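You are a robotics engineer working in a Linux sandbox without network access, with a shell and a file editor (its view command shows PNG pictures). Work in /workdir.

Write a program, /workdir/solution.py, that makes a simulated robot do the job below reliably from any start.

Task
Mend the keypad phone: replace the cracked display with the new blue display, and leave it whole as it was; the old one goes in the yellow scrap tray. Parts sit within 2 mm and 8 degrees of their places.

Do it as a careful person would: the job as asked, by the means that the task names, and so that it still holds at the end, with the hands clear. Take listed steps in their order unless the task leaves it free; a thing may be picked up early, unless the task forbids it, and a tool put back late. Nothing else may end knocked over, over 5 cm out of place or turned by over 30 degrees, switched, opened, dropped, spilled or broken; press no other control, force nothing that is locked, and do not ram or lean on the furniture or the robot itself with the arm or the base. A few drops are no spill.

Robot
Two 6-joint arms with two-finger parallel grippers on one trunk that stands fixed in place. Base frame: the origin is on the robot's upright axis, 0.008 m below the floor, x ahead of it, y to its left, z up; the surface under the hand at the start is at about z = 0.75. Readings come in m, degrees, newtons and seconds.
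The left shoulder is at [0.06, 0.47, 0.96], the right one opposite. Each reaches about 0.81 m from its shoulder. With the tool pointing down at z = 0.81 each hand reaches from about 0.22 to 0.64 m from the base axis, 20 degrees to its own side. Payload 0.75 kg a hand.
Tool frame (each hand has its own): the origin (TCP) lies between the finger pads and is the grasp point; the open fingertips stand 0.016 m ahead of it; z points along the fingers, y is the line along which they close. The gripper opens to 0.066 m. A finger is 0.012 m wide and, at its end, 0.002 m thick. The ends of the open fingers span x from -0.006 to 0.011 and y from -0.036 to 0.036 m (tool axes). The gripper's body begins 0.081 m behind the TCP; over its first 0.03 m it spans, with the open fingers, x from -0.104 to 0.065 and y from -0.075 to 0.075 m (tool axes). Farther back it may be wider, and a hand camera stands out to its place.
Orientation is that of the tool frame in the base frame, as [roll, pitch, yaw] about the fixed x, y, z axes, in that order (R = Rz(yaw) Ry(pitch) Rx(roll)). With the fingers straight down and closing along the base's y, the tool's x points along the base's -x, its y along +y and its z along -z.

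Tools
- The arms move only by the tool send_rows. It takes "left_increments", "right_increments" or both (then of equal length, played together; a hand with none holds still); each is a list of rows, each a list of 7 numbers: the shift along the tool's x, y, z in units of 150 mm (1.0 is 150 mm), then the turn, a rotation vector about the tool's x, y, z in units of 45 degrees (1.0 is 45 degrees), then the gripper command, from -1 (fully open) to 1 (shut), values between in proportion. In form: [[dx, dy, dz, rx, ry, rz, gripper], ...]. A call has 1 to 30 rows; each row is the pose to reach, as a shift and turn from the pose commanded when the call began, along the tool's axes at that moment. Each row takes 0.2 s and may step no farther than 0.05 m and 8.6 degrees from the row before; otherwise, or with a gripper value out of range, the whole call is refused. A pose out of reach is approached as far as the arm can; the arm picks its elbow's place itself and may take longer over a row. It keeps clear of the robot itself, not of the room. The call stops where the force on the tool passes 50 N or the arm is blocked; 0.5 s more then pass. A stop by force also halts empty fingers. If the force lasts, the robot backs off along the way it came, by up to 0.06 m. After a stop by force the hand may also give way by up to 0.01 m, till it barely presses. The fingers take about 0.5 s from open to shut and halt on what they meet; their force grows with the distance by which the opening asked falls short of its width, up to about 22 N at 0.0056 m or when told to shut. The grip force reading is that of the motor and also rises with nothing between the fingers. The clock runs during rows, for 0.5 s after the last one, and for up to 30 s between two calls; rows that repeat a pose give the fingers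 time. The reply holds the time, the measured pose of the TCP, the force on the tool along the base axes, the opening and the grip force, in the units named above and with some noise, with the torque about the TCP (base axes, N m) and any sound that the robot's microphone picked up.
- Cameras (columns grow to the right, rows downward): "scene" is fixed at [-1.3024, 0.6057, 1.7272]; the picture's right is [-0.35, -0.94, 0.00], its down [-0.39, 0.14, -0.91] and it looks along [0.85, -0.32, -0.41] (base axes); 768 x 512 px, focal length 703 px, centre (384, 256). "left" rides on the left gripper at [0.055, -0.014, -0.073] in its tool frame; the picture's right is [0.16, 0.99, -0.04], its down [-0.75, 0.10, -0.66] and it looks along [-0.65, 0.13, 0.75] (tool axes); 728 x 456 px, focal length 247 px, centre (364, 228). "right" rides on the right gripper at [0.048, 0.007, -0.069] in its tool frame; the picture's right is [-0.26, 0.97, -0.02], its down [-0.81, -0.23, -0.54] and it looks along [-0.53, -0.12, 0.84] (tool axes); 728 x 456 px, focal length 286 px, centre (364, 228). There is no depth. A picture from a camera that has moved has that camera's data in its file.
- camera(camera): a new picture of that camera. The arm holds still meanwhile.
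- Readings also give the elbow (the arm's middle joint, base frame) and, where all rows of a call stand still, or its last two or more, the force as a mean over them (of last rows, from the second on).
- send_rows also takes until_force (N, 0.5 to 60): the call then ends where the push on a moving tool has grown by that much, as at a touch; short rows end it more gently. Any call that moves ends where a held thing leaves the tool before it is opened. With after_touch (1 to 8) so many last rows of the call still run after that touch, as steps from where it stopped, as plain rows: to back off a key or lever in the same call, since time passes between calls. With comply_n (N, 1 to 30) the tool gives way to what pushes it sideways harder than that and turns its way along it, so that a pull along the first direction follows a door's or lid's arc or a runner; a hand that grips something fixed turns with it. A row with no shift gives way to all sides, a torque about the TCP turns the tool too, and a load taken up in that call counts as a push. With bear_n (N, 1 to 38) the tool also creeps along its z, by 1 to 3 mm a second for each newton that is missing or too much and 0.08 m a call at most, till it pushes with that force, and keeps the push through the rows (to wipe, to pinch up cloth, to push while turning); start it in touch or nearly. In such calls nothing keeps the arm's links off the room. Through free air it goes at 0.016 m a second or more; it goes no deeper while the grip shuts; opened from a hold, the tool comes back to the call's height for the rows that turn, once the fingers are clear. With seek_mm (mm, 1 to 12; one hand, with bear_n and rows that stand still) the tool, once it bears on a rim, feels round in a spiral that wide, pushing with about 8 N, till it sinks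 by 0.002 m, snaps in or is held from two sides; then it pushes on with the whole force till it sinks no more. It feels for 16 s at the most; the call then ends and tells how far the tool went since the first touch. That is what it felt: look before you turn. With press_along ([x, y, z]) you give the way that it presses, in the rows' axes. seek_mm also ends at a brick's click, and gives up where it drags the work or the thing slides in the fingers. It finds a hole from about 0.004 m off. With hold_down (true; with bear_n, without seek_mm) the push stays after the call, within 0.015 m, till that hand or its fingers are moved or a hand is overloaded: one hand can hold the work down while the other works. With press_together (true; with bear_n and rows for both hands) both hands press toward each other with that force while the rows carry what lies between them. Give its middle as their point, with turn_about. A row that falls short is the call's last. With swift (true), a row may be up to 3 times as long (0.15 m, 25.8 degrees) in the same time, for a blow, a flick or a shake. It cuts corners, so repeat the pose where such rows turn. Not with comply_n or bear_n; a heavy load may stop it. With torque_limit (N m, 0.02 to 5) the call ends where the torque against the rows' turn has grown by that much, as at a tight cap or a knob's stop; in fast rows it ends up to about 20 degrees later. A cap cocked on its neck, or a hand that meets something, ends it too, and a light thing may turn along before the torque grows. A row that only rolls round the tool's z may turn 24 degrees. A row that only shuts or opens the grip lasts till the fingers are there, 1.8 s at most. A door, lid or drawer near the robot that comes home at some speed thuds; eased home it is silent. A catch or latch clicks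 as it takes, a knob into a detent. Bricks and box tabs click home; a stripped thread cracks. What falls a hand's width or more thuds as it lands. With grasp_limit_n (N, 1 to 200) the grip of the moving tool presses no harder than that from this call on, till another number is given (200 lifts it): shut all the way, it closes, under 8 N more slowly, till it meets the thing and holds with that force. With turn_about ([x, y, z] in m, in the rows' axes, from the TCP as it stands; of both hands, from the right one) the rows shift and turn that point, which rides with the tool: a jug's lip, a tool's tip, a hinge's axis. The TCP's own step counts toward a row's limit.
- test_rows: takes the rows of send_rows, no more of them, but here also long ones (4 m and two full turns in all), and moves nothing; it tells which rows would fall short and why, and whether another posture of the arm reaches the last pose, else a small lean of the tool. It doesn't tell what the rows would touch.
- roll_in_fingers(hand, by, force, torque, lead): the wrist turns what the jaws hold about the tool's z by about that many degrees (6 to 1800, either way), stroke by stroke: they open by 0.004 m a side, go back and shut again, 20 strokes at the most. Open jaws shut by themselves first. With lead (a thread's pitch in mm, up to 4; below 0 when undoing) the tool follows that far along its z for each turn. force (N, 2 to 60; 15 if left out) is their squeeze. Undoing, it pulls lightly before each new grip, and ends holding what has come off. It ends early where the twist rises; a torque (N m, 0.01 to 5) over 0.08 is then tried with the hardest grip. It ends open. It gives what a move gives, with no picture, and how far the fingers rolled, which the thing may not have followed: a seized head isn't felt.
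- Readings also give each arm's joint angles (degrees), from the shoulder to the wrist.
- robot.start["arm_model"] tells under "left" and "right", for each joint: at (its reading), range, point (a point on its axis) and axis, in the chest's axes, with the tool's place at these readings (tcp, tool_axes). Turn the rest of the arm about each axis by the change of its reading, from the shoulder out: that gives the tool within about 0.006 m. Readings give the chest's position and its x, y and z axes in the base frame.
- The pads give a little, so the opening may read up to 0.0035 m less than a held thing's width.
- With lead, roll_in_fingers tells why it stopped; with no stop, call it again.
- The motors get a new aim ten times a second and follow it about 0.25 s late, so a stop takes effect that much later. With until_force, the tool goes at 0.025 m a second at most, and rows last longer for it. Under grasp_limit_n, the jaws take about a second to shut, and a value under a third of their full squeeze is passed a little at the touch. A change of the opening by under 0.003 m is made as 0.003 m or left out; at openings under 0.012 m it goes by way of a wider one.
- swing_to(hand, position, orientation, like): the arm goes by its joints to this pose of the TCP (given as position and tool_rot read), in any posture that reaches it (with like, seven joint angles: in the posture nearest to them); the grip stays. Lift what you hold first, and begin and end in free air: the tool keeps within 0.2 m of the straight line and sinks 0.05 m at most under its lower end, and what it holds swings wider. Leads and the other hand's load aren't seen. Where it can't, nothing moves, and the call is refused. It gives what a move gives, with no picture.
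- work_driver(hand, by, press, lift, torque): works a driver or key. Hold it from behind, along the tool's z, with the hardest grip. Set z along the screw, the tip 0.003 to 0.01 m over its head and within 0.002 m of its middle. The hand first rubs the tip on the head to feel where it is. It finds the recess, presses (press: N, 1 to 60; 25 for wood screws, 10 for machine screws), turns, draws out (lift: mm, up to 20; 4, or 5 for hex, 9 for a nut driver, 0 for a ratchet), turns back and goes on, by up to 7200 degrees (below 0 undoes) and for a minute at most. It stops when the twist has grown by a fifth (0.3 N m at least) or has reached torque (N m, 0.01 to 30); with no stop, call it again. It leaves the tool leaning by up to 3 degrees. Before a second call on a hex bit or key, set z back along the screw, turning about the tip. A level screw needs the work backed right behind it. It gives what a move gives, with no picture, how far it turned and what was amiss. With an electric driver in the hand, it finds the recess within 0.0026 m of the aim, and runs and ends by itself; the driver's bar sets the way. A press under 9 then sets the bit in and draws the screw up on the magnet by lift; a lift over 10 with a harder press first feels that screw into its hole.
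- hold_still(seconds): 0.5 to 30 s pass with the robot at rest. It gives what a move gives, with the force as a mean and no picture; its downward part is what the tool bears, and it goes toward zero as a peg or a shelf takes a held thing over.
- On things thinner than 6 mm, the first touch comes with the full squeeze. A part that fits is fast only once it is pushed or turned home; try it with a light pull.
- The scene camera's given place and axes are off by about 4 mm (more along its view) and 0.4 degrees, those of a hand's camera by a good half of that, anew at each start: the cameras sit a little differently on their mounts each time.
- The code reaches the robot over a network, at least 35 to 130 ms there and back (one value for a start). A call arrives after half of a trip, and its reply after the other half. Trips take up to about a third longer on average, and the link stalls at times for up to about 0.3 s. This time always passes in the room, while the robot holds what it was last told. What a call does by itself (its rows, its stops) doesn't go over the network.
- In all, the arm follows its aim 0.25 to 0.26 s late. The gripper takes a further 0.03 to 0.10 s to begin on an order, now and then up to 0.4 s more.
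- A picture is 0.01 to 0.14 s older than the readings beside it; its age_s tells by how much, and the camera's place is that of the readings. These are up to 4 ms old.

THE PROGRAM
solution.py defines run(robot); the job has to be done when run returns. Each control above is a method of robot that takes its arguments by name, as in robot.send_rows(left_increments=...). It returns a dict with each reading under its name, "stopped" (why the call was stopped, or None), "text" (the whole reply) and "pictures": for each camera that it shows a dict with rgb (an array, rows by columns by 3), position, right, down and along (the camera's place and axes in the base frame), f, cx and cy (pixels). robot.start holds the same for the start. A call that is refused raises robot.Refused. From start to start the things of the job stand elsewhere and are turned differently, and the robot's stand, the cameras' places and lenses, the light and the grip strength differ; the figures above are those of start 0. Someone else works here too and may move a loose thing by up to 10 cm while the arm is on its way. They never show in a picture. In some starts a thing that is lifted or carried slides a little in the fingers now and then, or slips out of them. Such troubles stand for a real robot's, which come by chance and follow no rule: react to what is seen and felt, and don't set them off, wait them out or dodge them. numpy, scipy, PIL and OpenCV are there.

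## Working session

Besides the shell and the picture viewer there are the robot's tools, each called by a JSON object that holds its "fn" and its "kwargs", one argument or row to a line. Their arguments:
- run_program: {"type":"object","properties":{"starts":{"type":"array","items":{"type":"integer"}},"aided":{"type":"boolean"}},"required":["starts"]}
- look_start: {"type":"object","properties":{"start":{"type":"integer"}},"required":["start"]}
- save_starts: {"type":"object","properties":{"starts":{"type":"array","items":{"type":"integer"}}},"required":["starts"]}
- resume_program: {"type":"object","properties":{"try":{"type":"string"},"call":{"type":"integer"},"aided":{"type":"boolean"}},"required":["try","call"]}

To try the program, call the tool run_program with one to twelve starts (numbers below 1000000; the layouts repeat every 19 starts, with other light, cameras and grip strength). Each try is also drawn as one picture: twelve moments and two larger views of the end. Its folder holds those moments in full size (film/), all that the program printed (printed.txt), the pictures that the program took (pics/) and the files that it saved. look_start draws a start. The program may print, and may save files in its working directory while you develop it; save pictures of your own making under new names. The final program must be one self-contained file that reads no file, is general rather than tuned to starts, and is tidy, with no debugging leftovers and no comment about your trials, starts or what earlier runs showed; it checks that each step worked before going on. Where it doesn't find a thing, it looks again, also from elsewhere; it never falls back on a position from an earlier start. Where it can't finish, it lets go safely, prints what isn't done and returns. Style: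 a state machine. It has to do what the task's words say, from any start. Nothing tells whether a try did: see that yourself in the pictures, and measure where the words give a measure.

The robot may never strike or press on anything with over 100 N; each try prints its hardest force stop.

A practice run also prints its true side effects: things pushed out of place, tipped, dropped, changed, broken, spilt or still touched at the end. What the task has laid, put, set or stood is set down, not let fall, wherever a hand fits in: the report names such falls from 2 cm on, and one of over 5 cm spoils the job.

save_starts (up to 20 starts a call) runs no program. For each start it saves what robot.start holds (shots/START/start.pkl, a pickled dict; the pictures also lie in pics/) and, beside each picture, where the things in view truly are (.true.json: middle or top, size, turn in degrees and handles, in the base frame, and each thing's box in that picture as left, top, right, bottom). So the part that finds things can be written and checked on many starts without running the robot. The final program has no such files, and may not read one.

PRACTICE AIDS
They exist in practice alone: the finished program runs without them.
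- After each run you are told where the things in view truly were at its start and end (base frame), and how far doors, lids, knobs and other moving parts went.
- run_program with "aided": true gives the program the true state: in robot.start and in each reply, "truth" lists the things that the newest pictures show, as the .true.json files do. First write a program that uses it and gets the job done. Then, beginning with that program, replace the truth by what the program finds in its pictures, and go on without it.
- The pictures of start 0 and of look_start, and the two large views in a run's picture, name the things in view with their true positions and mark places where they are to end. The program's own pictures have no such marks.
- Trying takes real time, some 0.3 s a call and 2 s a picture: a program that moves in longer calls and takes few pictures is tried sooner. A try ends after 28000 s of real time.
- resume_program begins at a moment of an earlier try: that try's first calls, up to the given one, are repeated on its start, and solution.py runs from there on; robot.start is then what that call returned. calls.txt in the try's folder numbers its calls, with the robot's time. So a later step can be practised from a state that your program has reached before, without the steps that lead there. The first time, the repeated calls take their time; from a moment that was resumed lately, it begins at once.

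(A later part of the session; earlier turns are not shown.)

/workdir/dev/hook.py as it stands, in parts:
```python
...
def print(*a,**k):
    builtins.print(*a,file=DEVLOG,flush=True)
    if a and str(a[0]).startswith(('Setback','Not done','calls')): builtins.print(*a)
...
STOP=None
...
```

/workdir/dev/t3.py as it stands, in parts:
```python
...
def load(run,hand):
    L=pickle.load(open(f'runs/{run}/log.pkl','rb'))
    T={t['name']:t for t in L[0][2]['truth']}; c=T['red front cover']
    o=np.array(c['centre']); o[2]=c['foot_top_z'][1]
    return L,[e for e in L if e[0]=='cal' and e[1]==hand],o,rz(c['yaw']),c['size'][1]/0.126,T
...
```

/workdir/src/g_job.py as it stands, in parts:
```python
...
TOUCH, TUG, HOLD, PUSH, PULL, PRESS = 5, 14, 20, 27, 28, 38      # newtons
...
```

```bash
cd /workdir && grep -n "" runs/053_start165/dev.txt | sed -n '/INSERT/,$p' | cut -c1-200 | head -130
```

```text
306:    right cost 1.9 yaw 0 lean 8 State.INSERT
307:#690 REACH new display
308:    #697 take [0.3 0.2 -1.4 | 0.4 -0.2 0.4] view 1.00 match 1.00
309:        . 701 settle 9.9 [1.8 -2.8 8.2 | -0.9 -0.4 -0.4] [-0.9 -0.2  1.7]
310:        . 703 settle 9.9 [0.5 -0.0 9.3 | -0.4 -0.2 -0.3] [0.8 0.8 0.7]
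311:    #704 take [0.3 -0.0 -0.4 | 0.2 -0.1 -0.1] view 1.00 match 0.88
312:        . 708 creep 0.0 7.3 [0.2 -0.8 7.8 | -0.5 -0.1 -0.1] [-0.5 -0.4  1.2]
313:        . 710 creep 0.0 5.8 [0.1 -1.3 4.9 | -0.7 -0.1 -0.0] [-0.6 -1.7  1.2]
314:        . 712 creep 0.0 2.9 [0.6 0.7 1.9 | 0.1 -0.1 -0.0] [1.  1.9 1.3]
315:        . 714 creep 0.0 1.0 [0.8 0.2 0.9 | 0.2 -0.0 -0.0] [0.4 1.4 0.6]
316:        . 716 creep 0.0 0.4 [1.0 0.0 0.9 | 0.2 -0.0 -0.0] [-0.1  0.2  1.4]
317:        . 718 creep 0.6 0.4 [0.9 -0.5 -0.4 | 0.1 -0.0 0.1] [-0.9 -1.5  1.6]
318:#718 GRIP new display
319:    width 35.7 for 36.3 [0.9 -0.6 -0.5 | 0.1 -0.0 0.2]
320:#720 LIFT new display
321:        . 722 creep 0.0 2.0 [-0.0 -1.0 -0.0 | -0.3 -0.0 0.1] [ 0.1  1.2 -2.3]
322:        . 724 creep 0.6 2.0 [-0.0 -1.1 -0.0 | -0.3 -0.0 0.1] [ 0.6  0.1 -3.3]
323:        . 726 creep 1.5 2.0 [1.0 -1.3 1.5 | -0.4 -0.2 -0.0] [ 1.4  1.  -2.6]
324:        . 728 creep 1.2 3.5 [1.0 -1.4 1.5 | -0.4 -0.2 -0.0] [-1.   0.7 -2.7]
325:        . 730 creep 2.4 3.5 [1.0 -1.2 3.4 | -0.4 -0.3 -0.1] [-0.2 -0.1 -2.6]
326:        . 732 creep 1.9 4.6 [1.0 -1.2 3.5 | -0.4 -0.3 -0.1] [ 0.1 -0.4 -2.3]
327:        . 734 creep 3.5 4.6 [1.7 -0.2 5.8 | -0.4 -0.3 -0.1] [ 0.1 -0.2 -3.1]
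328:#734 INSERT new display
329:        . 740 settle 11.7 [-0.5 1.4 12.8 | -0.2 -0.2 0.1] [0.4 1.  1.4]
330:        . 742 settle 11.7 [-1.3 -0.4 8.1 | -0.6 0.1 -0.2] [-0.1  0.2  1. ]
331:        . 744 settle 11.7 [-0.5 -0.4 11.1 | -0.5 0.0 -0.2] [-1.  -1.3  1.1]
332:    #745 held [-0.3 -0.3 0.0 | 0.1 -0.1 0.1] view 0.85 match 0.88
333:    #745 body [1.0 -0.6 0.6 | 0.4 -0.0 0.0] view 0.35 match 0.91
334:        . 747 settle 4.4 [-0.0 0.7 5.3 | -0.1 -0.2 -0.1] [-0.9  0.   0.6]
335:        . 749 settle 4.4 [0.3 0.9 5.3 | 0.0 0.1 -0.1] [0.3 0.  1.2]
336:        . 751 settle 4.4 [0.1 0.6 5.2 | 0.0 0.2 -0.1] [0.4 0.1 1.9]
337:        . 753 creep 0.0 3.2 [-0.9 -0.2 2.0 | 0.0 0.2 -0.0] [1.7 0.6 1.7]
338:        . 755 creep 0.0 0.0 [-0.3 0.2 0.1 | 0.1 0.0 -0.0] [1.2 0.9 0.8]
339:        . 757 creep 0.0 -1.0 [-0.3 0.2 -0.3 | 0.1 0.0 -0.0] [-2.  -1.2  2.7]
340:        . 759 creep 0.0 -1.2 [-0.3 0.2 -0.3 | 0.1 0.0 -0.0] [-1.2 -0.5  3.2]
341:        . 761 creep 0.6 -1.2 [-0.0 0.4 -0.3 | 0.1 0.0 -0.0] [-1.5 -1.1  4.3]
342:        . 763 creep 1.5 -1.2 [0.0 0.3 -0.4 | 0.2 0.0 0.1] [-1.9 -0.7  4.8]
343:        . 765 creep 2.9 -1.2 [0.1 0.3 -0.4 | 0.2 -0.1 0.1] [-0.8  0.4 12.4]
344:    peck [0.1 0.3 -0.4 | 0.2 -0.1 0.1] [-0.8  0.4 12.4] []
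345:#771 CHECK new display
346:    #774 body [-0.2 0.4 0.8 | 0.4 -0.4 -0.2] view 0.29 match 0.98
347:    #774 check [0.1 0.3 -0.3 | 0.4 -0.1 0.2] view 1.00 match 0.90
348:      truth new blue display [0.519, -0.111, 0.756] -94.0 0 [0.753, 0.759]
349:      truth keypad phone body [0.496, -0.11, 0.75] -95.0 0 [0.745, 0.755]
350:#774 NEXT new display
351:#774 PLAN display clamp
352:    right cost 1.7 yaw 0 lean 8 State.INSERT
353:#774 REACH display clamp
354:    #781 take [0.0 0.6 0.3 | 0.3 -0.2 -0.0] view 1.00 match 0.98
355:        . 785 settle 10.8 [0.2 -0.6 13.0 | -0.5 -0.2 -0.3] [0.5 0.3 2.2]
356:        . 787 settle 10.8 [-0.0 -0.9 12.3 | -0.3 0.1 -0.7] [0.6 1.5 1.5]
357:        . 789 settle 10.8 [-1.1 -0.3 12.0 | -0.5 0.2 -0.6] [-0.2  0.   2. ]
358:        . 791 settle 10.8 [0.3 -0.0 10.7 | -0.3 0.1 -0.8] [1.5 0.6 1.5]
359:    #792 take [0.4 -0.3 -0.1 | 0.2 -0.3 0.0] view 1.00 match 0.92
360:        . 796 creep 0.0 7.8 [-0.9 -0.7 7.7 | -0.2 0.2 -0.3] [-0.5 -0.1  2. ]
361:        . 798 creep 0.0 5.7 [-0.9 -0.9 5.4 | -0.2 0.3 -0.2] [ 0.4 -0.4  1.3]
362:        . 800 creep 0.0 3.4 [-0.1 -1.5 3.3 | -0.3 -0.0 -0.2] [ 0.9 -0.1  0.9]
363:        . 802 creep 0.0 1.7 [0.8 0.0 2.4 | 0.2 -0.4 0.4] [ 0.1 -0.1  0.9]
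364:        . 804 creep 0.0 1.2 [0.3 -0.2 2.0 | 0.2 -0.3 0.4] [-0.3  1.4  1.2]
365:        . 806 creep 0.0 1.0 [0.0 -0.7 1.1 | 0.1 -0.3 0.4] [0.3 0.2 1.4]
366:        . 808 creep 0.0 0.5 [-0.1 -0.7 1.1 | 0.1 -0.3 0.4] [-0.3  1.   0.9]
367:        . 810 creep 0.6 0.5 [0.2 -0.4 0.6 | 0.2 -0.4 0.4] [1.  1.4 2.5]
368:#810 GRIP display clamp
369:    width 41.8 for 42.1 [0.0 -0.9 0.4 | 0.1 -0.3 0.4]
370:#812 LIFT display clamp
371:        . 814 creep 0.0 2.0 [-0.0 0.4 4.3 | 0.2 -0.1 -0.5] [ 0.5  0.5 -2.4]
372:        . 816 creep 0.0 5.0 [0.3 1.2 6.6 | 0.3 -0.1 -0.4] [ 1.3  1.7 -3.2]
373:#816 INSERT display clamp
374:        . 822 settle 11.7 [-2.5 -0.9 8.0 | -0.9 0.4 0.1] [-2.5 -2.4  1. ]
375:        . 824 settle 11.7 [-0.2 -0.2 11.7 | -0.3 -0.1 -0.4] [-1.4 -1.1  1.5]
376:    #825 held [-0.4 -0.9 -0.2 | 0.3 -0.2 0.1] view 0.89 match 0.91
377:    #825 body [0.4 -0.1 1.0 | 0.4 -0.2 0.2] view 0.33 match 0.95
378:        . 827 settle 6.7 [-0.7 0.9 6.7 | 0.0 -0.1 -0.3] [-1.8 -0.9  1.2]
379:        . 829 settle 6.7 [-1.2 -1.0 5.1 | -0.6 0.3 -0.1] [-3.6 -3.6  1.3]
380:        . 831 settle 6.7 [1.5 1.3 8.8 | 0.2 -0.3 -0.1] [-1.1 -0.1  1.1]
381:        . 833 settle 6.7 [-0.2 0.4 6.1 | -0.1 -0.2 0.1] [0.9 1.1 0.4]
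382:        . 835 creep 0.0 4.1 [0.5 0.4 4.5 | 0.0 -0.3 0.1] [-0.4  0.3  1.8]
383:        . 837 creep 0.0 2.5 [0.6 0.4 4.4 | 0.0 -0.3 0.1] [-1.  -1.4  2.9]
384:        . 839 creep 0.6 2.4 [1.0 0.9 4.4 | 0.1 -0.4 0.1] [-0.8 -0.5  3. ]
385:        . 841 creep 1.5 2.4 [1.6 1.6 3.6 | 0.4 -0.7 0.1] [2.1 3.6 9. ]
386:        . 843 creep 1.2 1.6 [1.7 1.6 3.6 | 0.4 -0.7 0.1] [-0.1  0.1  9.3]
387:    peck [1.7 1.6 3.6 | 0.4 -0.7 0.1] [-0.1  0.1  9.3] []
388:        . 845 settle 6.7 [0.7 0.5 7.5 | -0.2 -0.4 -0.3] [0.9 1.6 2.3]
389:        . 847 settle 6.7 [0.3 0.3 7.4 | -0.4 -0.3 0.2] [1.  1.  0.8]
390:        . 849 creep 0.0 5.4 [0.4 0.3 5.4 | -0.4 -0.2 0.2] [1.  0.5 1.8]
391:        . 851 creep 0.0 3.4 [1.3 0.3 3.5 | 0.0 -0.2 0.0] [0.6 0.8 1.8]
392:        . 853 creep 0.0 1.5 [1.9 1.0 3.6 | 0.2 -0.5 0.0] [2.7 2.1 9. ]
393:    peck [1.9 1.0 3.6 | 0.2 -0.5 0.0] [2.7 2.1 9. ] []
394:        . 855 settle 6.7 [0.7 -0.0 7.1 | -0.2 -0.2 -0.2] [0.7 0.6 1.5]
395:        . 857 settle 6.7 [-0.9 -0.8 4.9 | -0.4 0.2 -0.0] [-1.4 -2.1  0.9]
396:        . 859 settle 6.7 [0.8 0.1 6.9 | -0.1 -0.2 0.0] [0.  0.4 0.7]
397:        . 861 settle 6.7 [-1.0 -0.2 5.3 | -0.6 -0.0 0.2] [-2.2 -1.2  1.1]
398:        . 863 settle 6.7 [-1.8 -0.8 4.8 | -0.6 0.2 -0.2] [-2.7 -2.3  1.7]
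399:        . 865 settle 6.7 [1.5 0.7 8.3 | -0.1 -0.5 -0.2] [0.6 0.1 1.2]
400:        . 867 creep 0.0 6.3 [1.0 0.7 7.6 | 0.0 -0.4 -0.1] [0.4 0.4 1.1]
401:        . 869 creep 0.0 5.6 [0.7 0.5 7.1 | -0.1 -0.3 -0.1] [1.2 0.  1.8]
402:        . 871 creep 0.0 5.1 [0.4 -0.2 4.7 | -0.3 -0.1 -0.1] [-0.6 -1.8  0.5]
403:        . 873 creep 0.0 2.7 [0.3 -0.1 3.4 | 0.0 0.1 0.0] [-1.  -1.   2.5]
404:        . 875 creep 0.0 1.4 [0.8 0.2 3.2 | 0.1 0.0 0.0] [-2.2 -1.9  4.3]
405:        . 877 creep 0.6 1.2 [1.8 0.3 2.7 | 0.3 -0.2 -0.0] [2.6 2.3 2.9]
406:        . 879 creep 0.5 0.7 [1.6 -0.6 1.6 | 0.3 -0.2 -0.1] [1.7 2.1 1.2]
407:        . 881 creep 0.4 -0.2 [1.7 -0.6 1.6 | 0.3 -0.2 -0.1] [ 0.2 -0.4  2.6]
408:        . 883 creep 1.2 -0.2 [1.9 -0.6 0.3 | 0.4 -0.2 -0.0] [2.3 1.1 5.3]
409:        . 885 creep 0.9 -0.8 [1.9 -0.5 0.3 | 0.4 -0.2 -0.0] [-2.1 -1.1  4.4]
410:        . 887 creep 2.0 -0.8 [2.1 -0.3 0.2 | 0.5 -0.3 -0.0] [1.9 0.3 5.6]
411:        . 889 creep 3.6 -0.9 [2.2 -0.3 0.2 | 0.5 -0.3 -0.0] [1.2 1.3 6.6]
412:        . 891 creep 6.0 -0.9 [2.1 -0.3 -0.1 | 0.5 -0.3 -0.1] [-1.1 -0.6  7.5]
413:        . 893 creep 9.1 -1.0 [1.8 -0.2 -0.5 | 0.5 -0.2 -0.1] [ 0.5  0.  10. ]
414:        . 895 creep 7.3 -1.3 [1.6 -0.6 -1.2 | 0.4 -0.1 -0.1] [-2.5 -1.9  9.9]
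415:        . 897 creep 5.8 -1.6 [1.7 -0.5 -1.2 | 0.3 -0.0 -0.0] [-3.5 -3.2 11.1]
416:        . 899 creep 8.9 -1.6 [1.9 -0.6 -2.6 | 0.5 -0.1 -0.0] [ 0.3  1.3 14. ]
417:    peck [1.9 -0.6 -2.6 | 0.5 -0.1 -0.0] [ 0.3  1.3 14. ] []
418:        . 901 creep 0.0 -2.3 [1.3 -0.4 -1.1 | 0.0 -0.2 -0.1] [-1.  -1.8 -1.3]
419:    push [1.3 -0.4 -1.1 | 0.0 -0.2 -0.1] [-1.  -1.8 -1.3] []
420:#907 CHECK display clamp
421:    #910 body [-0.3 -0.2 0.3 | 0.2 0.2 -0.2] view 0.32 match 0.91
422:    #910 check [-0.2 0.1 1.1 | 0.4 -0.3 0.8] view 1.00 match 0.88
423:      truth keypad phone body [0.496, -0.11, 0.75] -95.0 0 [0.745, 0.755]
424:      truth steel display clamp [0.521, -0.112, 0.759] -94.0 0 [0.756, 0.762]
425:#910 PRESS display clamp
426:        . 914 settle 4.0 [0.6 1.5 4.7 | 0.2 -0.4 0.1] [-0.1 -0.1  1.5]
427:        . 916 settle 4.0 [0.7 -1.2 4.9 | -0.0 0.1 -0.1] [0.7 0.7 1.5]
428:        . 918 settle 4.0 [-0.0 0.4 4.4 | -0.2 -0.1 -0.1] [-0.6  0.5  1.2]
429:        . 920 creep 0.0 2.4 [-0.2 0.1 1.5 | -0.3 0.0 -0.1] [-0.4 -0.5  2.3]
430:        . 922 creep 0.0 -0.5 [0.2 0.4 0.8 | -0.1 -0.1 0.0] [0.5 0.4 2.6]
431:        . 924 creep 0.0 -1.2 [0.2 0.5 0.7 | 0.0 -0.1 0.0] [-0.5  2.   2. ]
432:        . 926 creep 0.6 -1.3 [0.3 0.6 0.7 | 0.0 -0.1 0.1] [0.1 0.3 4.5]
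433:        . 928 creep 1.5 -1.3 [0.5 0.7 0.3 | 0.1 -0.1 0.1] [0.5 1.  8.7]
434:        . 930 creep 1.2 -1.7 [0.6 0.6 0.3 | 0.1 -0.2 0.1] [0.9 1.5 9.6]
435:        . 932 creep 2.4 -1.7 [0.8 0.6 -0.1 | 0.2 -0.3 0.2] [ 0.8  2.  12.1]
```

```bash
cd /workdir && sed -n '436,600p' runs/053_start165/dev.txt | cut -c1-160 | awk '!/creep/ || NR<30 || (NR>55 && NR<125)'
```

```text
        . 934 creep 1.9 -2.1 [0.8 0.6 -0.1 | 0.2 -0.3 0.2] [ 1.4  1.6 12. ]
        . 936 creep 3.5 -2.1 [0.4 0.4 0.1 | 0.2 -0.1 0.3] [-2.2 -2.1  9.3]
        . 938 creep 5.8 -1.9 [0.6 0.4 -0.1 | 0.2 -0.1 0.4] [ 2.2  1.3 15.1]
        . 940 creep 8.9 -2.0 [0.7 0.5 -0.2 | 0.3 -0.2 0.2] [ 2.2  1.7 15.1]
        . 942 creep 12.0 -2.1 [0.7 0.5 -0.5 | 0.4 -0.2 0.2] [ 2.9  2.  18. ]
        . 944 creep 9.6 -2.2 [0.6 0.3 -0.2 | 0.3 -0.1 0.3] [-0.8 -1.5 15.7]
        . 946 creep 12.7 -2.1 [0.5 0.3 -0.5 | 0.3 -0.0 0.3] [ 2.8  1.7 19.1]
        . 948 creep 10.2 -2.2 [0.5 0.2 -0.4 | 0.3 -0.1 -0.0] [-3.4 -3.  16.8]
        . 950 creep 13.3 -2.2 [0.5 0.1 -0.5 | 0.2 -0.0 -0.0] [-3.2 -0.7 17.8]
      #952 heard snap stopped None [[-3.2, -0.7, 17.8]]
        . 952 creep 16.4 -2.2 [0.5 0.2 -0.9 | 0.3 -0.0 -0.0] [-1.8 -2.  19.8]
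        . 954 creep 13.1 -2.4 [0.5 0.2 -1.0 | 0.2 0.1 -0.0] [ 0.7  0.6 21.2]
        . 956 creep 16.2 -2.5 [0.6 0.2 -1.0 | 0.3 -0.0 0.1] [ 2.   1.1 23. ]
        . 958 creep 19.3 -2.5 [0.6 0.1 -1.0 | 0.4 -0.1 0.1] [-0.8  0.1 26. ]
        . 960 creep 22.4 -2.5 [0.6 0.0 -0.9 | 0.3 -0.1 0.1] [-1.6 -2.4 25. ]
        . 962 creep 25.5 -2.4 [0.6 0.0 -0.9 | 0.3 -0.1 0.1] [-0.8 -0.3 26.6]
        . 964 creep 28.6 -2.4 [0.7 -0.1 -1.0 | 0.3 -0.1 0.1] [-0.8 -1.  32.2]
        . 966 creep 31.7 -2.5 [0.7 -0.1 -1.0 | 0.3 -0.1 0.1] [ 0.1 -1.  34.1]
        . 968 creep 34.8 -2.5 [0.7 -0.2 -0.9 | 0.3 -0.1 0.1] [-2.2 -1.9 32.1]
        . 970 creep 37.9 -2.4 [0.7 -0.2 -0.9 | 0.3 -0.1 -0.0] [ 0.6  0.  34.9]
      #972 heard None stopped stopped in row 1 (right hand): the force on the tool passed its limit at 53 N (the readings are from after the stop); the commande
Setback: the right arm was stopped: stopped in row 1 (right hand): the force on the tool passed its limit at 53 N (the readings are from after the stop); the co
#972 RECOVER display clamp
#974 PLAN display clamp
    right cost 2.6 yaw 0 lean 8 State.INSERT
#974 REACH display clamp
    #979 take [-0.1 0.4 -0.9 | 0.1 0.1 -0.0] view 1.00 match 0.98
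        . 983 settle 10.8 [0.5 -0.6 12.5 | -0.2 -0.3 0.0] [-0.7 -0.2  0.9]
    #984 take [0.4 -0.4 -0.1 | 0.4 -0.3 -0.0] view 1.00 match 0.98
    #984 body [0.3 0.1 0.7 | 0.2 0.1 0.1] view 0.33 match 0.95
    was [-0.1 0.1 -0.5 | -0.2 -0.1 0.6]
#1002 BRACE display clamp
    brace [-20. -50.  30.] cost 0.10 rank 0 [ 64.  63.  55. -57.  37. 116.]
    room 17.0 90.0 15.0
        . 1043 creep 14.1 -2.0 [3.8 -3.9 -0.1 | -0.1 -0.6 -0.4] [ 1.1 -2.  15.5]
        . 1045 creep 17.2 -2.1 [3.5 -4.0 -0.3 | 0.3 -0.8 -0.8] [-1.1  1.5 18.8]
        . 1047 creep 20.3 -2.3 [3.5 -4.1 -0.5 | 0.2 -0.8 -0.8] [-1.1 -0.1 21.1]
    helper [3.5 -4.1 -0.5 | 0.2 -0.8 -0.8] [-1.1 -0.1 21.1]
#1047 GRIP display clamp
    width 41.8 for 42.1 [-0.3 0.2 -0.1 | 0.1 -0.2 0.2]
#1049 PULL display clamp
        . 1051 creep 0.0 1.5 [-0.2 0.0 -0.0 | -0.1 -0.2 -0.1] [ 4.6  2.9 -4.5]
        . 1053 creep 0.6 1.5 [-0.2 0.0 -0.1 | -0.2 -0.2 -0.0] [ 4.5  3.9 -4.3]
        . 1055 creep 1.5 1.5 [-0.2 0.1 -0.1 | -0.2 -0.2 -0.0] [ 5.6  3.3 -5.5]
        . 1057 creep 2.9 1.5 [-0.3 0.1 0.0 | -0.3 -0.3 -0.2] [ 2.7  2.9 -7.8]
        . 1059 creep 4.9 1.5 [-0.3 0.1 0.0 | -0.3 -0.3 -0.2] [ 4.9  4.5 -9.2]
        . 1061 creep 7.9 1.5 [-0.4 0.2 0.3 | -0.3 -0.3 -0.2] [  1.2   1.8 -13.2]
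        . 1063 creep 6.3 1.7 [-0.4 0.2 0.3 | -0.3 -0.3 -0.2] [  5.7   5.9 -10.6]
        . 1065 creep 9.4 1.7 [-0.4 0.2 0.3 | -0.3 -0.3 -0.2] [  5.1   3.4 -10.9]
        . 1067 creep 12.5 1.7 [-0.4 0.2 0.4 | -0.3 -0.3 -0.2] [  6.2   7.7 -12.3]
        . 1069 creep 15.6 1.7 [-0.3 0.3 1.4 | -0.4 -0.2 -0.1] [  5.2   5.2 -13.7]
        . 1071 creep 12.5 2.2 [-0.3 0.3 1.4 | -0.4 -0.2 -0.1] [ 3.8  4.8 -8.1]
        . 1073 creep 15.6 2.2 [-0.3 0.4 1.4 | -0.4 -0.3 -0.2] [  4.    3.1 -11.1]
        . 1075 creep 18.7 2.2 [-0.4 0.4 1.4 | -0.4 -0.2 -0.2] [  5.2   5.1 -11.4]
        . 1077 creep 21.8 2.2 [-0.2 0.4 1.8 | -0.5 -0.3 0.1] [  1.1   3.7 -11.7]
      #1079 heard None stopped stopped in row 1 (right hand): the held thing left the tool; the commanded pose is now the measured one [[1.1, 3.7, -11.7]]
Setback: the right arm was stopped: stopped in row 1 (right hand): the held thing left the tool; the commanded pose is now the measured one
#1079 RECOVER display clamp
        . 1083 creep 0.0 28.6 [9.9 -17.5 63.3 | -3.1 -3.4 -1.2] [ 3.2 -6.  -2.4]
        . 1085 creep 0.6 61.3 [5.1 -12.6 94.4 | -2.8 -3.0 -1.4] [ 3.  -6.2 -2.8]
      test left hand would fall short: row 1 (row 1: the arm would meet the other arm; short by 0.017 m and 0.0 degrees; no clear posture reaches the last pose 
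#1102 LOOK_DOWN display clamp
    #1107 down [-9.1 -5.1 -44.7 | 0.7 0.4 -0.1] view 1.00 match 0.98
#1107 PLAN display clamp
    right cost 2.6 yaw 0 lean 8 State.INSERT
#1107 REACH display clamp
    #1112 take [0.9 -0.9 -0.6 | -0.3 -0.5 -0.0] view 1.00 match 0.98
        . 1116 settle 10.8 [-1.3 -0.1 10.7 | -0.7 -0.5 -0.2] [-2.  -1.8  0.6]
        . 1118 settle 10.8 [-0.4 -0.5 12.3 | -0.6 -0.2 0.1] [-1.2 -0.5  0.9]
    #1119 take [-0.1 -0.0 -0.1 | 0.4 -0.3 0.0] view 1.00 match 0.98
    #1119 body [0.2 0.3 0.7 | 0.2 0.0 0.1] view 0.33 match 0.89
    was [-0.1 0.1 -0.6 | -0.2 -0.0 0.6]
        . 1123 creep 0.0 10.1 [-0.2 0.8 11.9 | -0.2 -0.1 0.2] [1.2 1.1 1.5]
        . 1125 creep 0.6 9.9 [-1.0 0.2 10.2 | -0.3 -0.1 0.2] [1.6 2.2 0.9]
        . 1127 creep 0.5 8.2 [-0.5 0.5 10.0 | -0.2 -0.2 0.2] [0.6 0.6 1.8]
        . 1129 creep 1.3 8.0 [-0.4 0.4 8.0 | -0.2 -0.2 0.2] [0.4 0.3 0.6]
        . 1131 creep 1.1 6.0 [-1.3 -0.4 5.2 | -0.3 -0.0 0.3] [-0.8 -1.7  1.6]
        . 1133 creep 0.8 3.2 [-1.7 -0.8 2.7 | -0.4 0.1 0.3] [-1.9 -1.   1.8]
        . 1135 creep 0.7 1.4 [-2.1 -0.7 -0.5 | -0.3 0.4 0.1] [-3.8 -2.   1.1]
#1135 BRACE display clamp
    brace [-20. -50.  15.] cost 0.10 rank 0 [ 64.  63.  54. -57.  37. 100.]
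    room 18.0 86.0 13.0
      #1148 heard pop stopped None [[-2.5, 5.0, 0.7]]
        . 1150 creep 0.0 64.4 [16.4 4.6 66.0 | -0.1 -1.6 0.7] [ 3.5 -5.7 -4.9]
        . 1152 creep 0.0 64.0 [16.1 4.9 65.9 | -0.0 -1.5 0.8] [ 3.9 -7.2 -5.2]
        . 1154 creep 0.6 63.9 [16.0 5.1 65.8 | -0.0 -1.5 0.9] [ 3.7 -6.5 -5.3]
        . 1156 creep 1.5 63.8 [15.5 5.2 65.7 | -0.2 -1.5 0.8] [ 3.  -6.3 -5.8]
        . 1158 creep 2.9 63.7 [15.2 5.5 65.5 | -0.1 -1.5 0.9] [ 2.4 -1.  -5.8]
        . 1160 creep 4.9 63.5 [14.5 5.7 65.5 | -0.1 -1.1 0.8] [ 1.3 -0.7 -6.1]
        . 1162 creep 7.9 63.5 [13.7 6.6 65.3 | -0.1 -1.1 0.7] [ 2.7 -3.8 -5.2]
        . 1164 creep 11.0 63.3 [13.4 6.5 65.1 | -0.0 -1.1 0.7] [ 1.2 -0.3 -3.1]
        . 1166 creep 14.1 63.1 [12.5 6.7 64.6 | 0.0 -0.9 0.7] [ 0.1  2.7 -0.7]
        . 1168 creep 11.3 62.6 [12.1 6.9 64.5 | 0.3 -0.9 0.7] [-1.   2.6 -2.9]
        . 1170 creep 14.4 62.5 [11.9 7.1 64.1 | 0.2 -0.8 0.7] [-0.3  3.  -2.6]
        . 1172 creep 11.5 62.1 [11.8 7.4 64.2 | 0.3 -0.8 0.7] [-1.6  4.2 -2.6]
        . 1174 creep 14.6 62.2 [11.8 6.8 64.1 | 0.1 -0.8 0.7] [ 0.6  2.7 -2. ]
        . 1176 creep 17.7 62.1 [11.5 6.7 63.8 | -0.0 -0.7 0.7] [-0.9  2.8  1.3]
        . 1178 creep 14.2 61.8 [9.2 5.6 63.2 | 0.2 -0.7 0.5] [0.5 1.1 0.2]
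        . 1180 creep 11.3 61.2 [7.4 4.1 62.7 | 0.1 -0.7 0.1] [-1.9  5.6 -3.5]
        . 1182 creep 9.1 60.7 [7.2 3.8 63.4 | 0.1 -0.6 0.1] [-0.1  2.3 -5.8]
        . 1184 creep 12.2 61.4 [6.9 4.1 63.4 | 0.2 -0.6 0.2] [-1.   5.  -5.4]
        . 1186 creep 15.3 61.4 [6.8 4.2 63.3 | 0.2 -0.6 0.4] [-0.8  3.  -5. ]
        . 1188 creep 18.4 61.3 [5.7 3.2 62.3 | 0.1 -0.6 0.1] [ 2.3 -0.8 -0.5]
    helper [-0.2 -1.5 61.1 | -0.0 -0.6 -0.7] [-0.1  2.   0.9]
Setback: the left hand didn't come down on the phone
#1210 RECOVER display clamp
#1226 PLAN display clamp
    right cost 2.7 yaw 0 lean 8 State.INSERT
#1226 REACH display clamp
    #1233 take [-0.3 -0.2 1.4 | 0.6 -0.2 0.0] view 1.00 match 0.98
        . 1237 settle 10.8 [-1.5 -0.5 10.8 | -0.7 -0.1 -0.1] [-0.8 -1.   1.1]
        . 1239 settle 10.8 [-0.2 -0.8 10.9 | -0.4 0.0 -0.1] [-1.5 -2.6  0.3]
    #1240 take [0.1 -0.2 -0.2 | 0.5 -0.3 -0.0] view 1.00 match 0.98
    #1240 body [-0.0 -0.2 1.6 | 0.2 0.1 0.2] view 0.35 match 0.99
    was [-0.1 0.0 -0.3 | -0.2 -0.1 0.6]
#1264 BRACE display clamp
    brace [-20. -50.  30.] cost 0.09 rank 0 [ 64.  63.  55. -57.  37. 116.]
    room 17.0 90.0 15.0
      test left hand would fall short: row 1, 2 (row 1: the arm would meet the other arm; short by 0.008 m and 0.0 degrees; no clear posture reaches the last po
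    helper [22.2 0.1 73.4 | -2.7 -3.4 1.9] [-19.2  32.2  12.4]
Setback: the left hand didn't come down on the phone
#1278 RECOVER display clamp
```

```bash
cd /workdir
cat dev/hook.py | head -70; cat dev/peek.py | head -30; cat dev/sum.py
```

```text
# ======== DEV ONLY ========
import pickle, traceback, time
np.set_printoptions(precision=2, suppress=True, linewidth=200)
import builtins
DEVLOG=open('dev.txt','w')
def print(*a,**k):
    builtins.print(*a,file=DEVLOG,flush=True)
    if a and str(a[0]).startswith(('Setback','Not done','calls')): builtins.print(*a)
class Rec:
    def __init__(s,r): s.r=r; s.start=r.start; s.Refused=r.Refused; s.calls=[('start',{},s.slim(r.start))]; s.T={}; s.fits=[]; s.note(r.start); s.t0=time.time()
    def slim(s,rep):
        if not rep.get('pictures'): rep={k:v for k,v in rep.items() if k!='truth'}
        return {k:({c:{a:b for a,b in p.items() if a!='rgb'} for c,p in v.items()} if k=='pictures' else v) for k,v in rep.items()}
    def note(s,rep):
        if rep.get('pictures'):
            for t in rep.get('truth') or []: s.T[t['name']]=t
    def __getattr__(s,n):
        def f(**kw):
            rep=getattr(s.r,n)(**kw); s.calls.append((n,kw,s.slim(rep))); s.note(rep)
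            if n=='test_rows' and 'every row is' not in rep['text']: print('      test',rep['text'][:200])
            if rep.get('heard') or rep.get('stopped'): print('      #%d'%(len(s.calls)-1),'heard',rep.get('heard'),'stopped',rep.get('stopped'),[s.calls[-3][2].get(k[:-11]+'_contact_force') for k in kw if 'incr' in k])
            return rep
        return f
def fmt(g): return '['+' '.join(f'{x:.1f}' for x in g[:3]/MM)+' | '+' '.join(f'{x:.1f}' for x in g[3:]/DEG)+']'
def truths(*names):
    for n,t in REC.T.items():
        if any(k in n for k in names) and 'centre' in t: print('      truth',n,t['centre'],t['yaw'],t['tilt'],t['foot_top_z'])
def dbg(t,a,h): print('        .',len(REC.calls)-1,t,'%.1f'%(h/MM),fmt(gap(a.goal,a.hand)),a.force)
def dbg_fit(t,g,s): print('    #%d'%(len(REC.calls)-1),t,fmt(gap(np.eye(4),inv(g)@s.frame)),'view %.2f match %.2f'%(s.in_view,s.matched)); [f for f in REC.fits if f['frame'] is s.frame][-1]['use']=t
def enc(J,v):
    if isinstance(v,Pinch): return ("@pinch",)+tuple(v)
    if isinstance(v,Arm): return ('@arm',v.name)
    if isinstance(v,Part): return ('@part',J.parts.index(v))
    if isinstance(v,enum.Enum): return ('@enum',type(v).__name__,v.name)
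    if isinstance(v,Table): return ('@table',v.height,np.packbits(v.bare),v.yellow.astype(np.int8))
    if isinstance(v,(list,tuple)): return type(v)(enc(J,x) for x in v)
    return v
def snapshot(J,s):
    return dict(state=s.name,job={k:enc(J,v) for k,v in vars(J).items() if k not in('robot','closed')},parts=[{k:v for k,v in vars(p).items() if k in('frame','seat','upright','depth','grasp_at')} for p in J.parts],
        arms={a.name:{k:copy.deepcopy(v) for k,v in vars(a).items() if k!='robot'} for a in J.arms})
def restore(blob):
    import zlib,base64
    start,call,S=pickle.loads(zlib.decompress(base64.b64decode(blob))); REC.start=start; REC.calls=[('start',{},start)]+[('skipped',{},{})]*call
    J=Job(REC); J.set_scale(S['job']['scale']); arms={a.name:a for a in J.arms}; parts=J.parts
    def dec(v):
        if isinstance(v,tuple) and v and isinstance(v[0],str):
            if v[0]=='@pinch': return Pinch(*v[1:])
            if v[0]=='@arm': return arms[v[1]]
            if v[0]=='@part': return parts[v[1]]
            if v[0]=='@enum': return globals()[v[1]][v[2]]
            if v[0]=='@table': t=Table(v[1]); t.bare=np.unpackbits(v[2])[:t.bare.size].reshape(t.bare.shape)>0; t.yellow=v[3]*1.0; return t
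        return type(v)(dec(x) for x in v) if isinstance(v,(list,tuple)) else v
    vars(J).update({k:dec(v) for k,v in S['job'].items()})
    for p,d in zip(parts,S['parts']): vars(p).update(d)
    for n,d in S['arms'].items(): vars(arms[n]).update(d)
    for a in J.arms: a.sounds=J.sounds
    J.resumed=State[S['state']]
    return J,State[S['state']]
def dbg_state(J,s):
    print('#%d'%(len(REC.calls)-1),s.name,J.todo[0][0].name if J.todo else ''); REC.extra.setdefault('snaps',{}).setdefault(len(REC.calls)-1,snapshot(J,s))
    if STOP and STOP(J,s): raise KeyboardInterrupt
STOP=None
def dbg_map(J):
    REC.extra.setdefault('maps',[]).append((J.table.bare.copy(),J.table.yellow.astype(np.int8)))
    if J.tray is not None: print('    tray',origin_of(J.tray)/MM,round(yaw_of(J.tray)/DEG))
_vi=View.__init__; _vf=View.fit
def vi(s,arm,p):
    global LASTVIEW
    _vi(s,arm,p); s.call=len(REC.calls)-1; LASTVIEW=s
exec(open('/workdir/dev/env.py').read())
ims=[]
for run,ref,h in [a.split(',') for a in sys.argv[1:]]:
    o=pickle.load(open(glob.glob(f'/workdir/runs/{run}*/**/peek.pkl',recursive=True)[0],'rb')); L=Log(ref); S=L.d['snaps']; j=S[max(S)]['job']; A=S[max(S)]['arms'][h]
    a=Arm(Fake(L.start),h,[]); a.calibration=A['calibration']; a.base=A['base']; a.read(o[0]); r=o[1+(h=='right')]; v=View(a,r['pictures'][h]); p=make_parts(j['scale'])[2]
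    s=v.fit(p.shape,v.hand@inv(p.grasp(0)),LOOSE)
    print(run,'open %.1f'%(a.opening/MM),a.force,o[0].get('heard'),'match %.2f'%s.matched,'hand in part',fmt(gap(DOWN,inv(s.frame)@v.hand)),'depth %.1f'%(p.depth/MM),'| part-table %.1f'%((s.frame[2,3]-j['table'][1])/MM),'off seat',fmt(gap(j['phone']@p.seat,s.frame)))
    print([(t['name'],t['centre'],t['tilt'],t['foot_top_z']) for t in r['truth'] if 'clamp' in t['name'] or 'receiver' in t['name']])
    ims.append(draw(v,[(p.shape,s.frame)],450,45,mask=False))
save('/workdir/tmp/m0.png',ims,len(ims))
# sum.py RUN : per start: end errors against the start (truth), setbacks, rim touches, receiver check
exec(open('/workdir/dev/env.py').read())
for r in sorted(f for a in sys.argv[1:] for f in glob.glob(f'/workdir/runs/{a}*/log.pkl')):
    txt=open(r.replace('log.pkl','dev.txt')).read(); part=''; ev=[]; pk=collections.Counter()
    for l in txt.splitlines():
        m=re.match(r'#(\d+) ([A-Z_]+) (.*)',l)
        if m: part=m.group(3).replace('display','').replace('front','').strip(); at=m.group(1)+' '+m.group(2)
        if l.startswith(('Setback','Not done')): ev.append(f'{at} {part}: '+('SLIP' if 'left the tool' in l else l[9:60]))
        if ' peck ' in l: pk[part]+=1
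        if ' check ' in l and part=='receiver': pk['rec']=l.split('check ')[1].split('|')[0]+l[-5:]
    print(r.split('/')[-2],dict(pk),''.join(x[0] for x in re.findall('heard (pop|snap)',txt)),'; '.join(ev))
```

```bash
cd /workdir && cat > dev/t64.py <<'E'
# at each stop: how far did the other (idle) hand move? + forces at snaps
import pickle,glob,re,numpy as np
np.set_printoptions(precision=1,suppress=True)
snaps=[]
for f in sorted(glob.glob('/workdir/runs/0[3-5][0-9]_start*/log.pkl')):
    if int(f.split('/')[-2][:3])<37: continue
    d=pickle.load(open(f,'rb')); C=d['calls'] if isinstance(d,dict) else d
    last=None
    for i,(n,kw,r) in enumerate(C):
        if n!='send_rows': continue
        h=[k for k in kw if 'incr' in k][0][:-11]; o='left' if h=='right' else 'right'
        if r.get('stopped') and last is not None:
            nx=[c[2] for c in C[i+1:] if c[0]=='send_rows'][:1]
            print(f.split('/')[-2],i,h,r['stopped'][17:75],'other dz',(np.array(r[o+'_position'])-last[o+'_position'])*1e3,(np.array(nx[0][o+'_position'])-last[o+'_position'])*1e3 if nx else '', r[o+'_contact_force'][2],last[o+'_contact_force'][2])
        if 'snap' in str(r.get('heard')) and last is not None: snaps.append((max(last[h+'_contact_force'][2],r[h+'_contact_force'][2]),round(r[h+'_grip_width']*1e3)))
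        last=r
s=np.array(snaps); print(len(s)); print(np.sort(s[:,0])[::-1][:30])
E
python -W ignore dev/t64.py 2>&1 | cut -c1-190 | tail -50
```

```text
037_start112 604 left  (left hand): the held thing left the tool; the commanded  other dz [ 0.   0.  -0.1] [ 0.   0.  -0.1] 0.6 1.0
037_start118 754 left (left hand): the held thing left the tool; the commanded p other dz [0. 0. 0.] [0. 0. 0.] -1.1 0.7
039_start116 767 left (left hand): the held thing left the tool; the commanded p other dz [ 0.1 -0.1  0. ] [ 0.1 -0.1  0.1] 0.1 0.2
040_start124 781 left (left hand): the held thing left the tool; the commanded p other dz [0. 0. 0.] [0.1 0.  0.1] 1.9 1.7
040_start124 1299 left (left hand): the held thing left the tool; the commanded p other dz [0. 0. 0.] [0. 0. 0.] -0.1 0.0
040_start128 894 right (right hand): the held thing left the tool; the commanded  other dz [-0.1 -0.2  0. ] [-0.1 -0.2  0. ] 1.4 -0.5
040_start129 737 right (right hand): the held thing left the tool; the commanded  other dz [0. 0. 0.] [0.  0.  0.1] -0.8 0.1
040_start129 1176 right (right hand): the held thing left the tool; the commanded  other dz [0. 0. 0.] [0. 0. 0.] 1.1 0.7
040_start131 296 left (left hand): the force on the tool passed its limit at 50  other dz [-0.1  0.1  0. ] [-0.1  0.1  0. ] 0.0 -0.3
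040_start131 744 left (left hand): the held thing left the tool; the commanded p other dz [0. 0. 0.] [0. 0. 0.] 0.0 -0.1
040_start132 619 right  (right hand): the held thing left the tool; the commanded other dz [0. 0. 0.] [0.  0.  0.1] -0.8 0.2
053_start155 669 left (left hand): the held thing left the tool; the commanded p other dz [0. 0. 0.] [0.1 0.  0. ] 0.1 -0.3
053_start158 991 left (left hand): the held thing left the tool; the commanded p other dz [0.1 0.  0.1] [ 0.1 -0.1  0.1] 0.6 -1.0
053_start158 1155 left (left hand): the held thing left the tool; the commanded p other dz [0. 0. 0.] [0. 0. 0.] 0.0 -0.5
053_start160 838 right (right hand): the held thing left the tool; the commanded  other dz [0. 0. 0.] [0.1 0.  0. ] 0.6 0.1
053_start164 754 left (left hand): the held thing left the tool; the commanded p other dz [0. 0. 0.] [ 0.  -0.1  0. ] -1.3 -1.3
053_start165 972 right (right hand): the force on the tool passed its limit at 53 other dz [ 0.   0.  -0.1] [ 0.   0.  -0.1] 0.2 0.5
053_start165 1079 right (right hand): the held thing left the tool; the commanded  other dz [0.5 0.1 1.4] [  7.4 -13.2  30. ] 1.9 21.1
90
[36.  31.  29.3 28.4 27.8 26.9 26.9 26.9 26.7 26.7 26.1 26.  26.  25.7
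 25.5 25.1 24.7 24.6 24.1 23.3 23.2 22.9 21.9 21.9 21.8 21.5 21.4 21.2
 21.1 20.5]
```

```bash
cd /workdir && cat > dev/t65.py <<'E'
import pickle,glob,re,numpy as np
np.set_printoptions(precision=2,suppress=True,linewidth=200)
for r in '037_start112 037_start118 039_start116 040_start131 040_start132 053_start155 053_start158'.split():
    d=pickle.load(open(f'/workdir/runs/{r}/log.pkl','rb')); C=d['calls']; S=d['snaps']
    st=[(i,[k for k in kw if 'incr' in k][0][:-11]) for i,(n,kw,q) in enumerate(C) if n=='send_rows' and q.get('stopped')]
    o='left' if st[0][1]=='right' else 'right'; print(r,st)
    last=None
    for c in sorted(S):
        a=S[c]['arms'][o]; z=[q for n,kw,q in C[:c+1] if o+'_position' in q][-1][o+'_position']
        if z[2]<0.98: continue
        v=np.degrees(a['joints']-a['aim'])
        if last is None or abs(v-last).max()>0.01: print('  ',c,v,np.array(z))
        last=v
E
python -W ignore dev/t65.py 2>&1 | cut -c1-190 | tail -50
```

```text
037_start112 [(604, 'left')]
   0 [0. 0. 0. 0. 0. 0.] [ 0.34 -0.08  1.04]
   57 [-0.48  0.17 -0.12  0.8  -0.43 -0.62] [ 0.31 -0.35  1.04]
   79 [-0.42  0.35 -0.14  0.59 -0.33 -0.59] [ 0.29 -0.34  1.  ]
   83 [-0.69  0.1   0.08  0.84 -0.19 -0.95] [ 0.29 -0.35  1.05]
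   201 [-0.2   0.22 -0.05  0.57 -0.27 -0.22] [ 0.29 -0.35  1.05]
   465 [-0.37  0.14  0.03  0.66 -0.54 -0.21] [ 0.29 -0.35  1.05]
   632 [-0.19  0.93 -0.38  0.61 -0.55 -0.1 ] [ 0.29 -0.34  0.99]
   636 [-0.47  0.77 -0.39  0.78 -0.32 -0.34] [ 0.3  -0.35  1.05]
037_start118 [(754, 'left')]
   0 [0. 0. 0. 0. 0. 0.] [ 0.28 -0.05  1.06]
   57 [-0.41  0.31 -0.01  0.76 -0.73 -0.63] [ 0.3  -0.36  1.06]
   79 [-0.25  0.28  0.06  1.   -0.56 -0.31] [ 0.29 -0.34  0.99]
   83 [-1.18 -0.07  0.78  1.08 -0.3  -1.33] [ 0.29 -0.36  1.06]
   233 [-0.49  0.13  0.05  0.69 -0.4  -0.41] [ 0.29 -0.36  1.06]
   507 [-0.52  0.07  0.04  0.65 -0.42 -0.53] [ 0.29 -0.36  1.06]
   708 [-0.17  0.16  0.05  0.42 -0.32 -0.49] [ 0.29 -0.36  1.06]
   782 [ 0.11  0.59 -0.38  0.73 -0.32 -0.19] [ 0.29 -0.34  0.99]
   786 [-0.3   0.63  0.52  0.52 -0.3  -0.46] [ 0.29 -0.36  1.06]
   856 [-0.2   0.54  0.51  0.48 -0.28 -0.46] [ 0.29 -0.36  1.06]
   942 [ 0.15  0.6  -0.13  0.44 -0.75 -0.42] [ 0.26 -0.36  1.01]
   946 [-0.17 -0.06  0.48  0.74  0.02 -0.62] [ 0.29 -0.36  1.05]
   1023 [-0.15  0.74 -0.4   0.58 -0.38 -0.64] [ 0.29 -0.35  0.99]
   1027 [-0.34  0.86  0.33  0.65 -0.28 -0.59] [ 0.29 -0.36  1.06]
   1111 [-0.2   0.72  0.29  0.39 -0.21 -0.55] [ 0.29 -0.36  1.06]
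039_start116 [(767, 'left')]
040_start131 [(296, 'left'), (744, 'left')]
   79 [-0.03  0.37 -0.07  0.72 -0.53 -0.01] [ 0.29 -0.34  1.  ]
040_start132 [(619, 'right')]
   0 [0. 0. 0. 0. 0. 0.] [0.28 0.06 1.07]
   57 [-0.56  0.2   0.06  0.49 -0.79 -0.4 ] [0.3  0.36 1.06]
   79 [-0.02  0.21 -0.11  0.79 -0.23 -0.12] [0.29 0.35 0.98]
   83 [-0.92  0.44  0.34  0.78 -0.03 -0.7 ] [0.3  0.36 1.06]
   237 [-0.63 -0.19  0.12  0.67 -0.32 -0.37] [0.29 0.36 1.06]
   529 [-0.12 -0.04  0.68  0.32 -0.83 -0.25] [0.29 0.36 1.06]
   704 [-0.16 -0.17  0.92  0.24 -1.11 -0.38] [0.29 0.36 1.06]
053_start155 [(669, 'left')]
053_start158 [(991, 'left'), (1155, 'left')]
```

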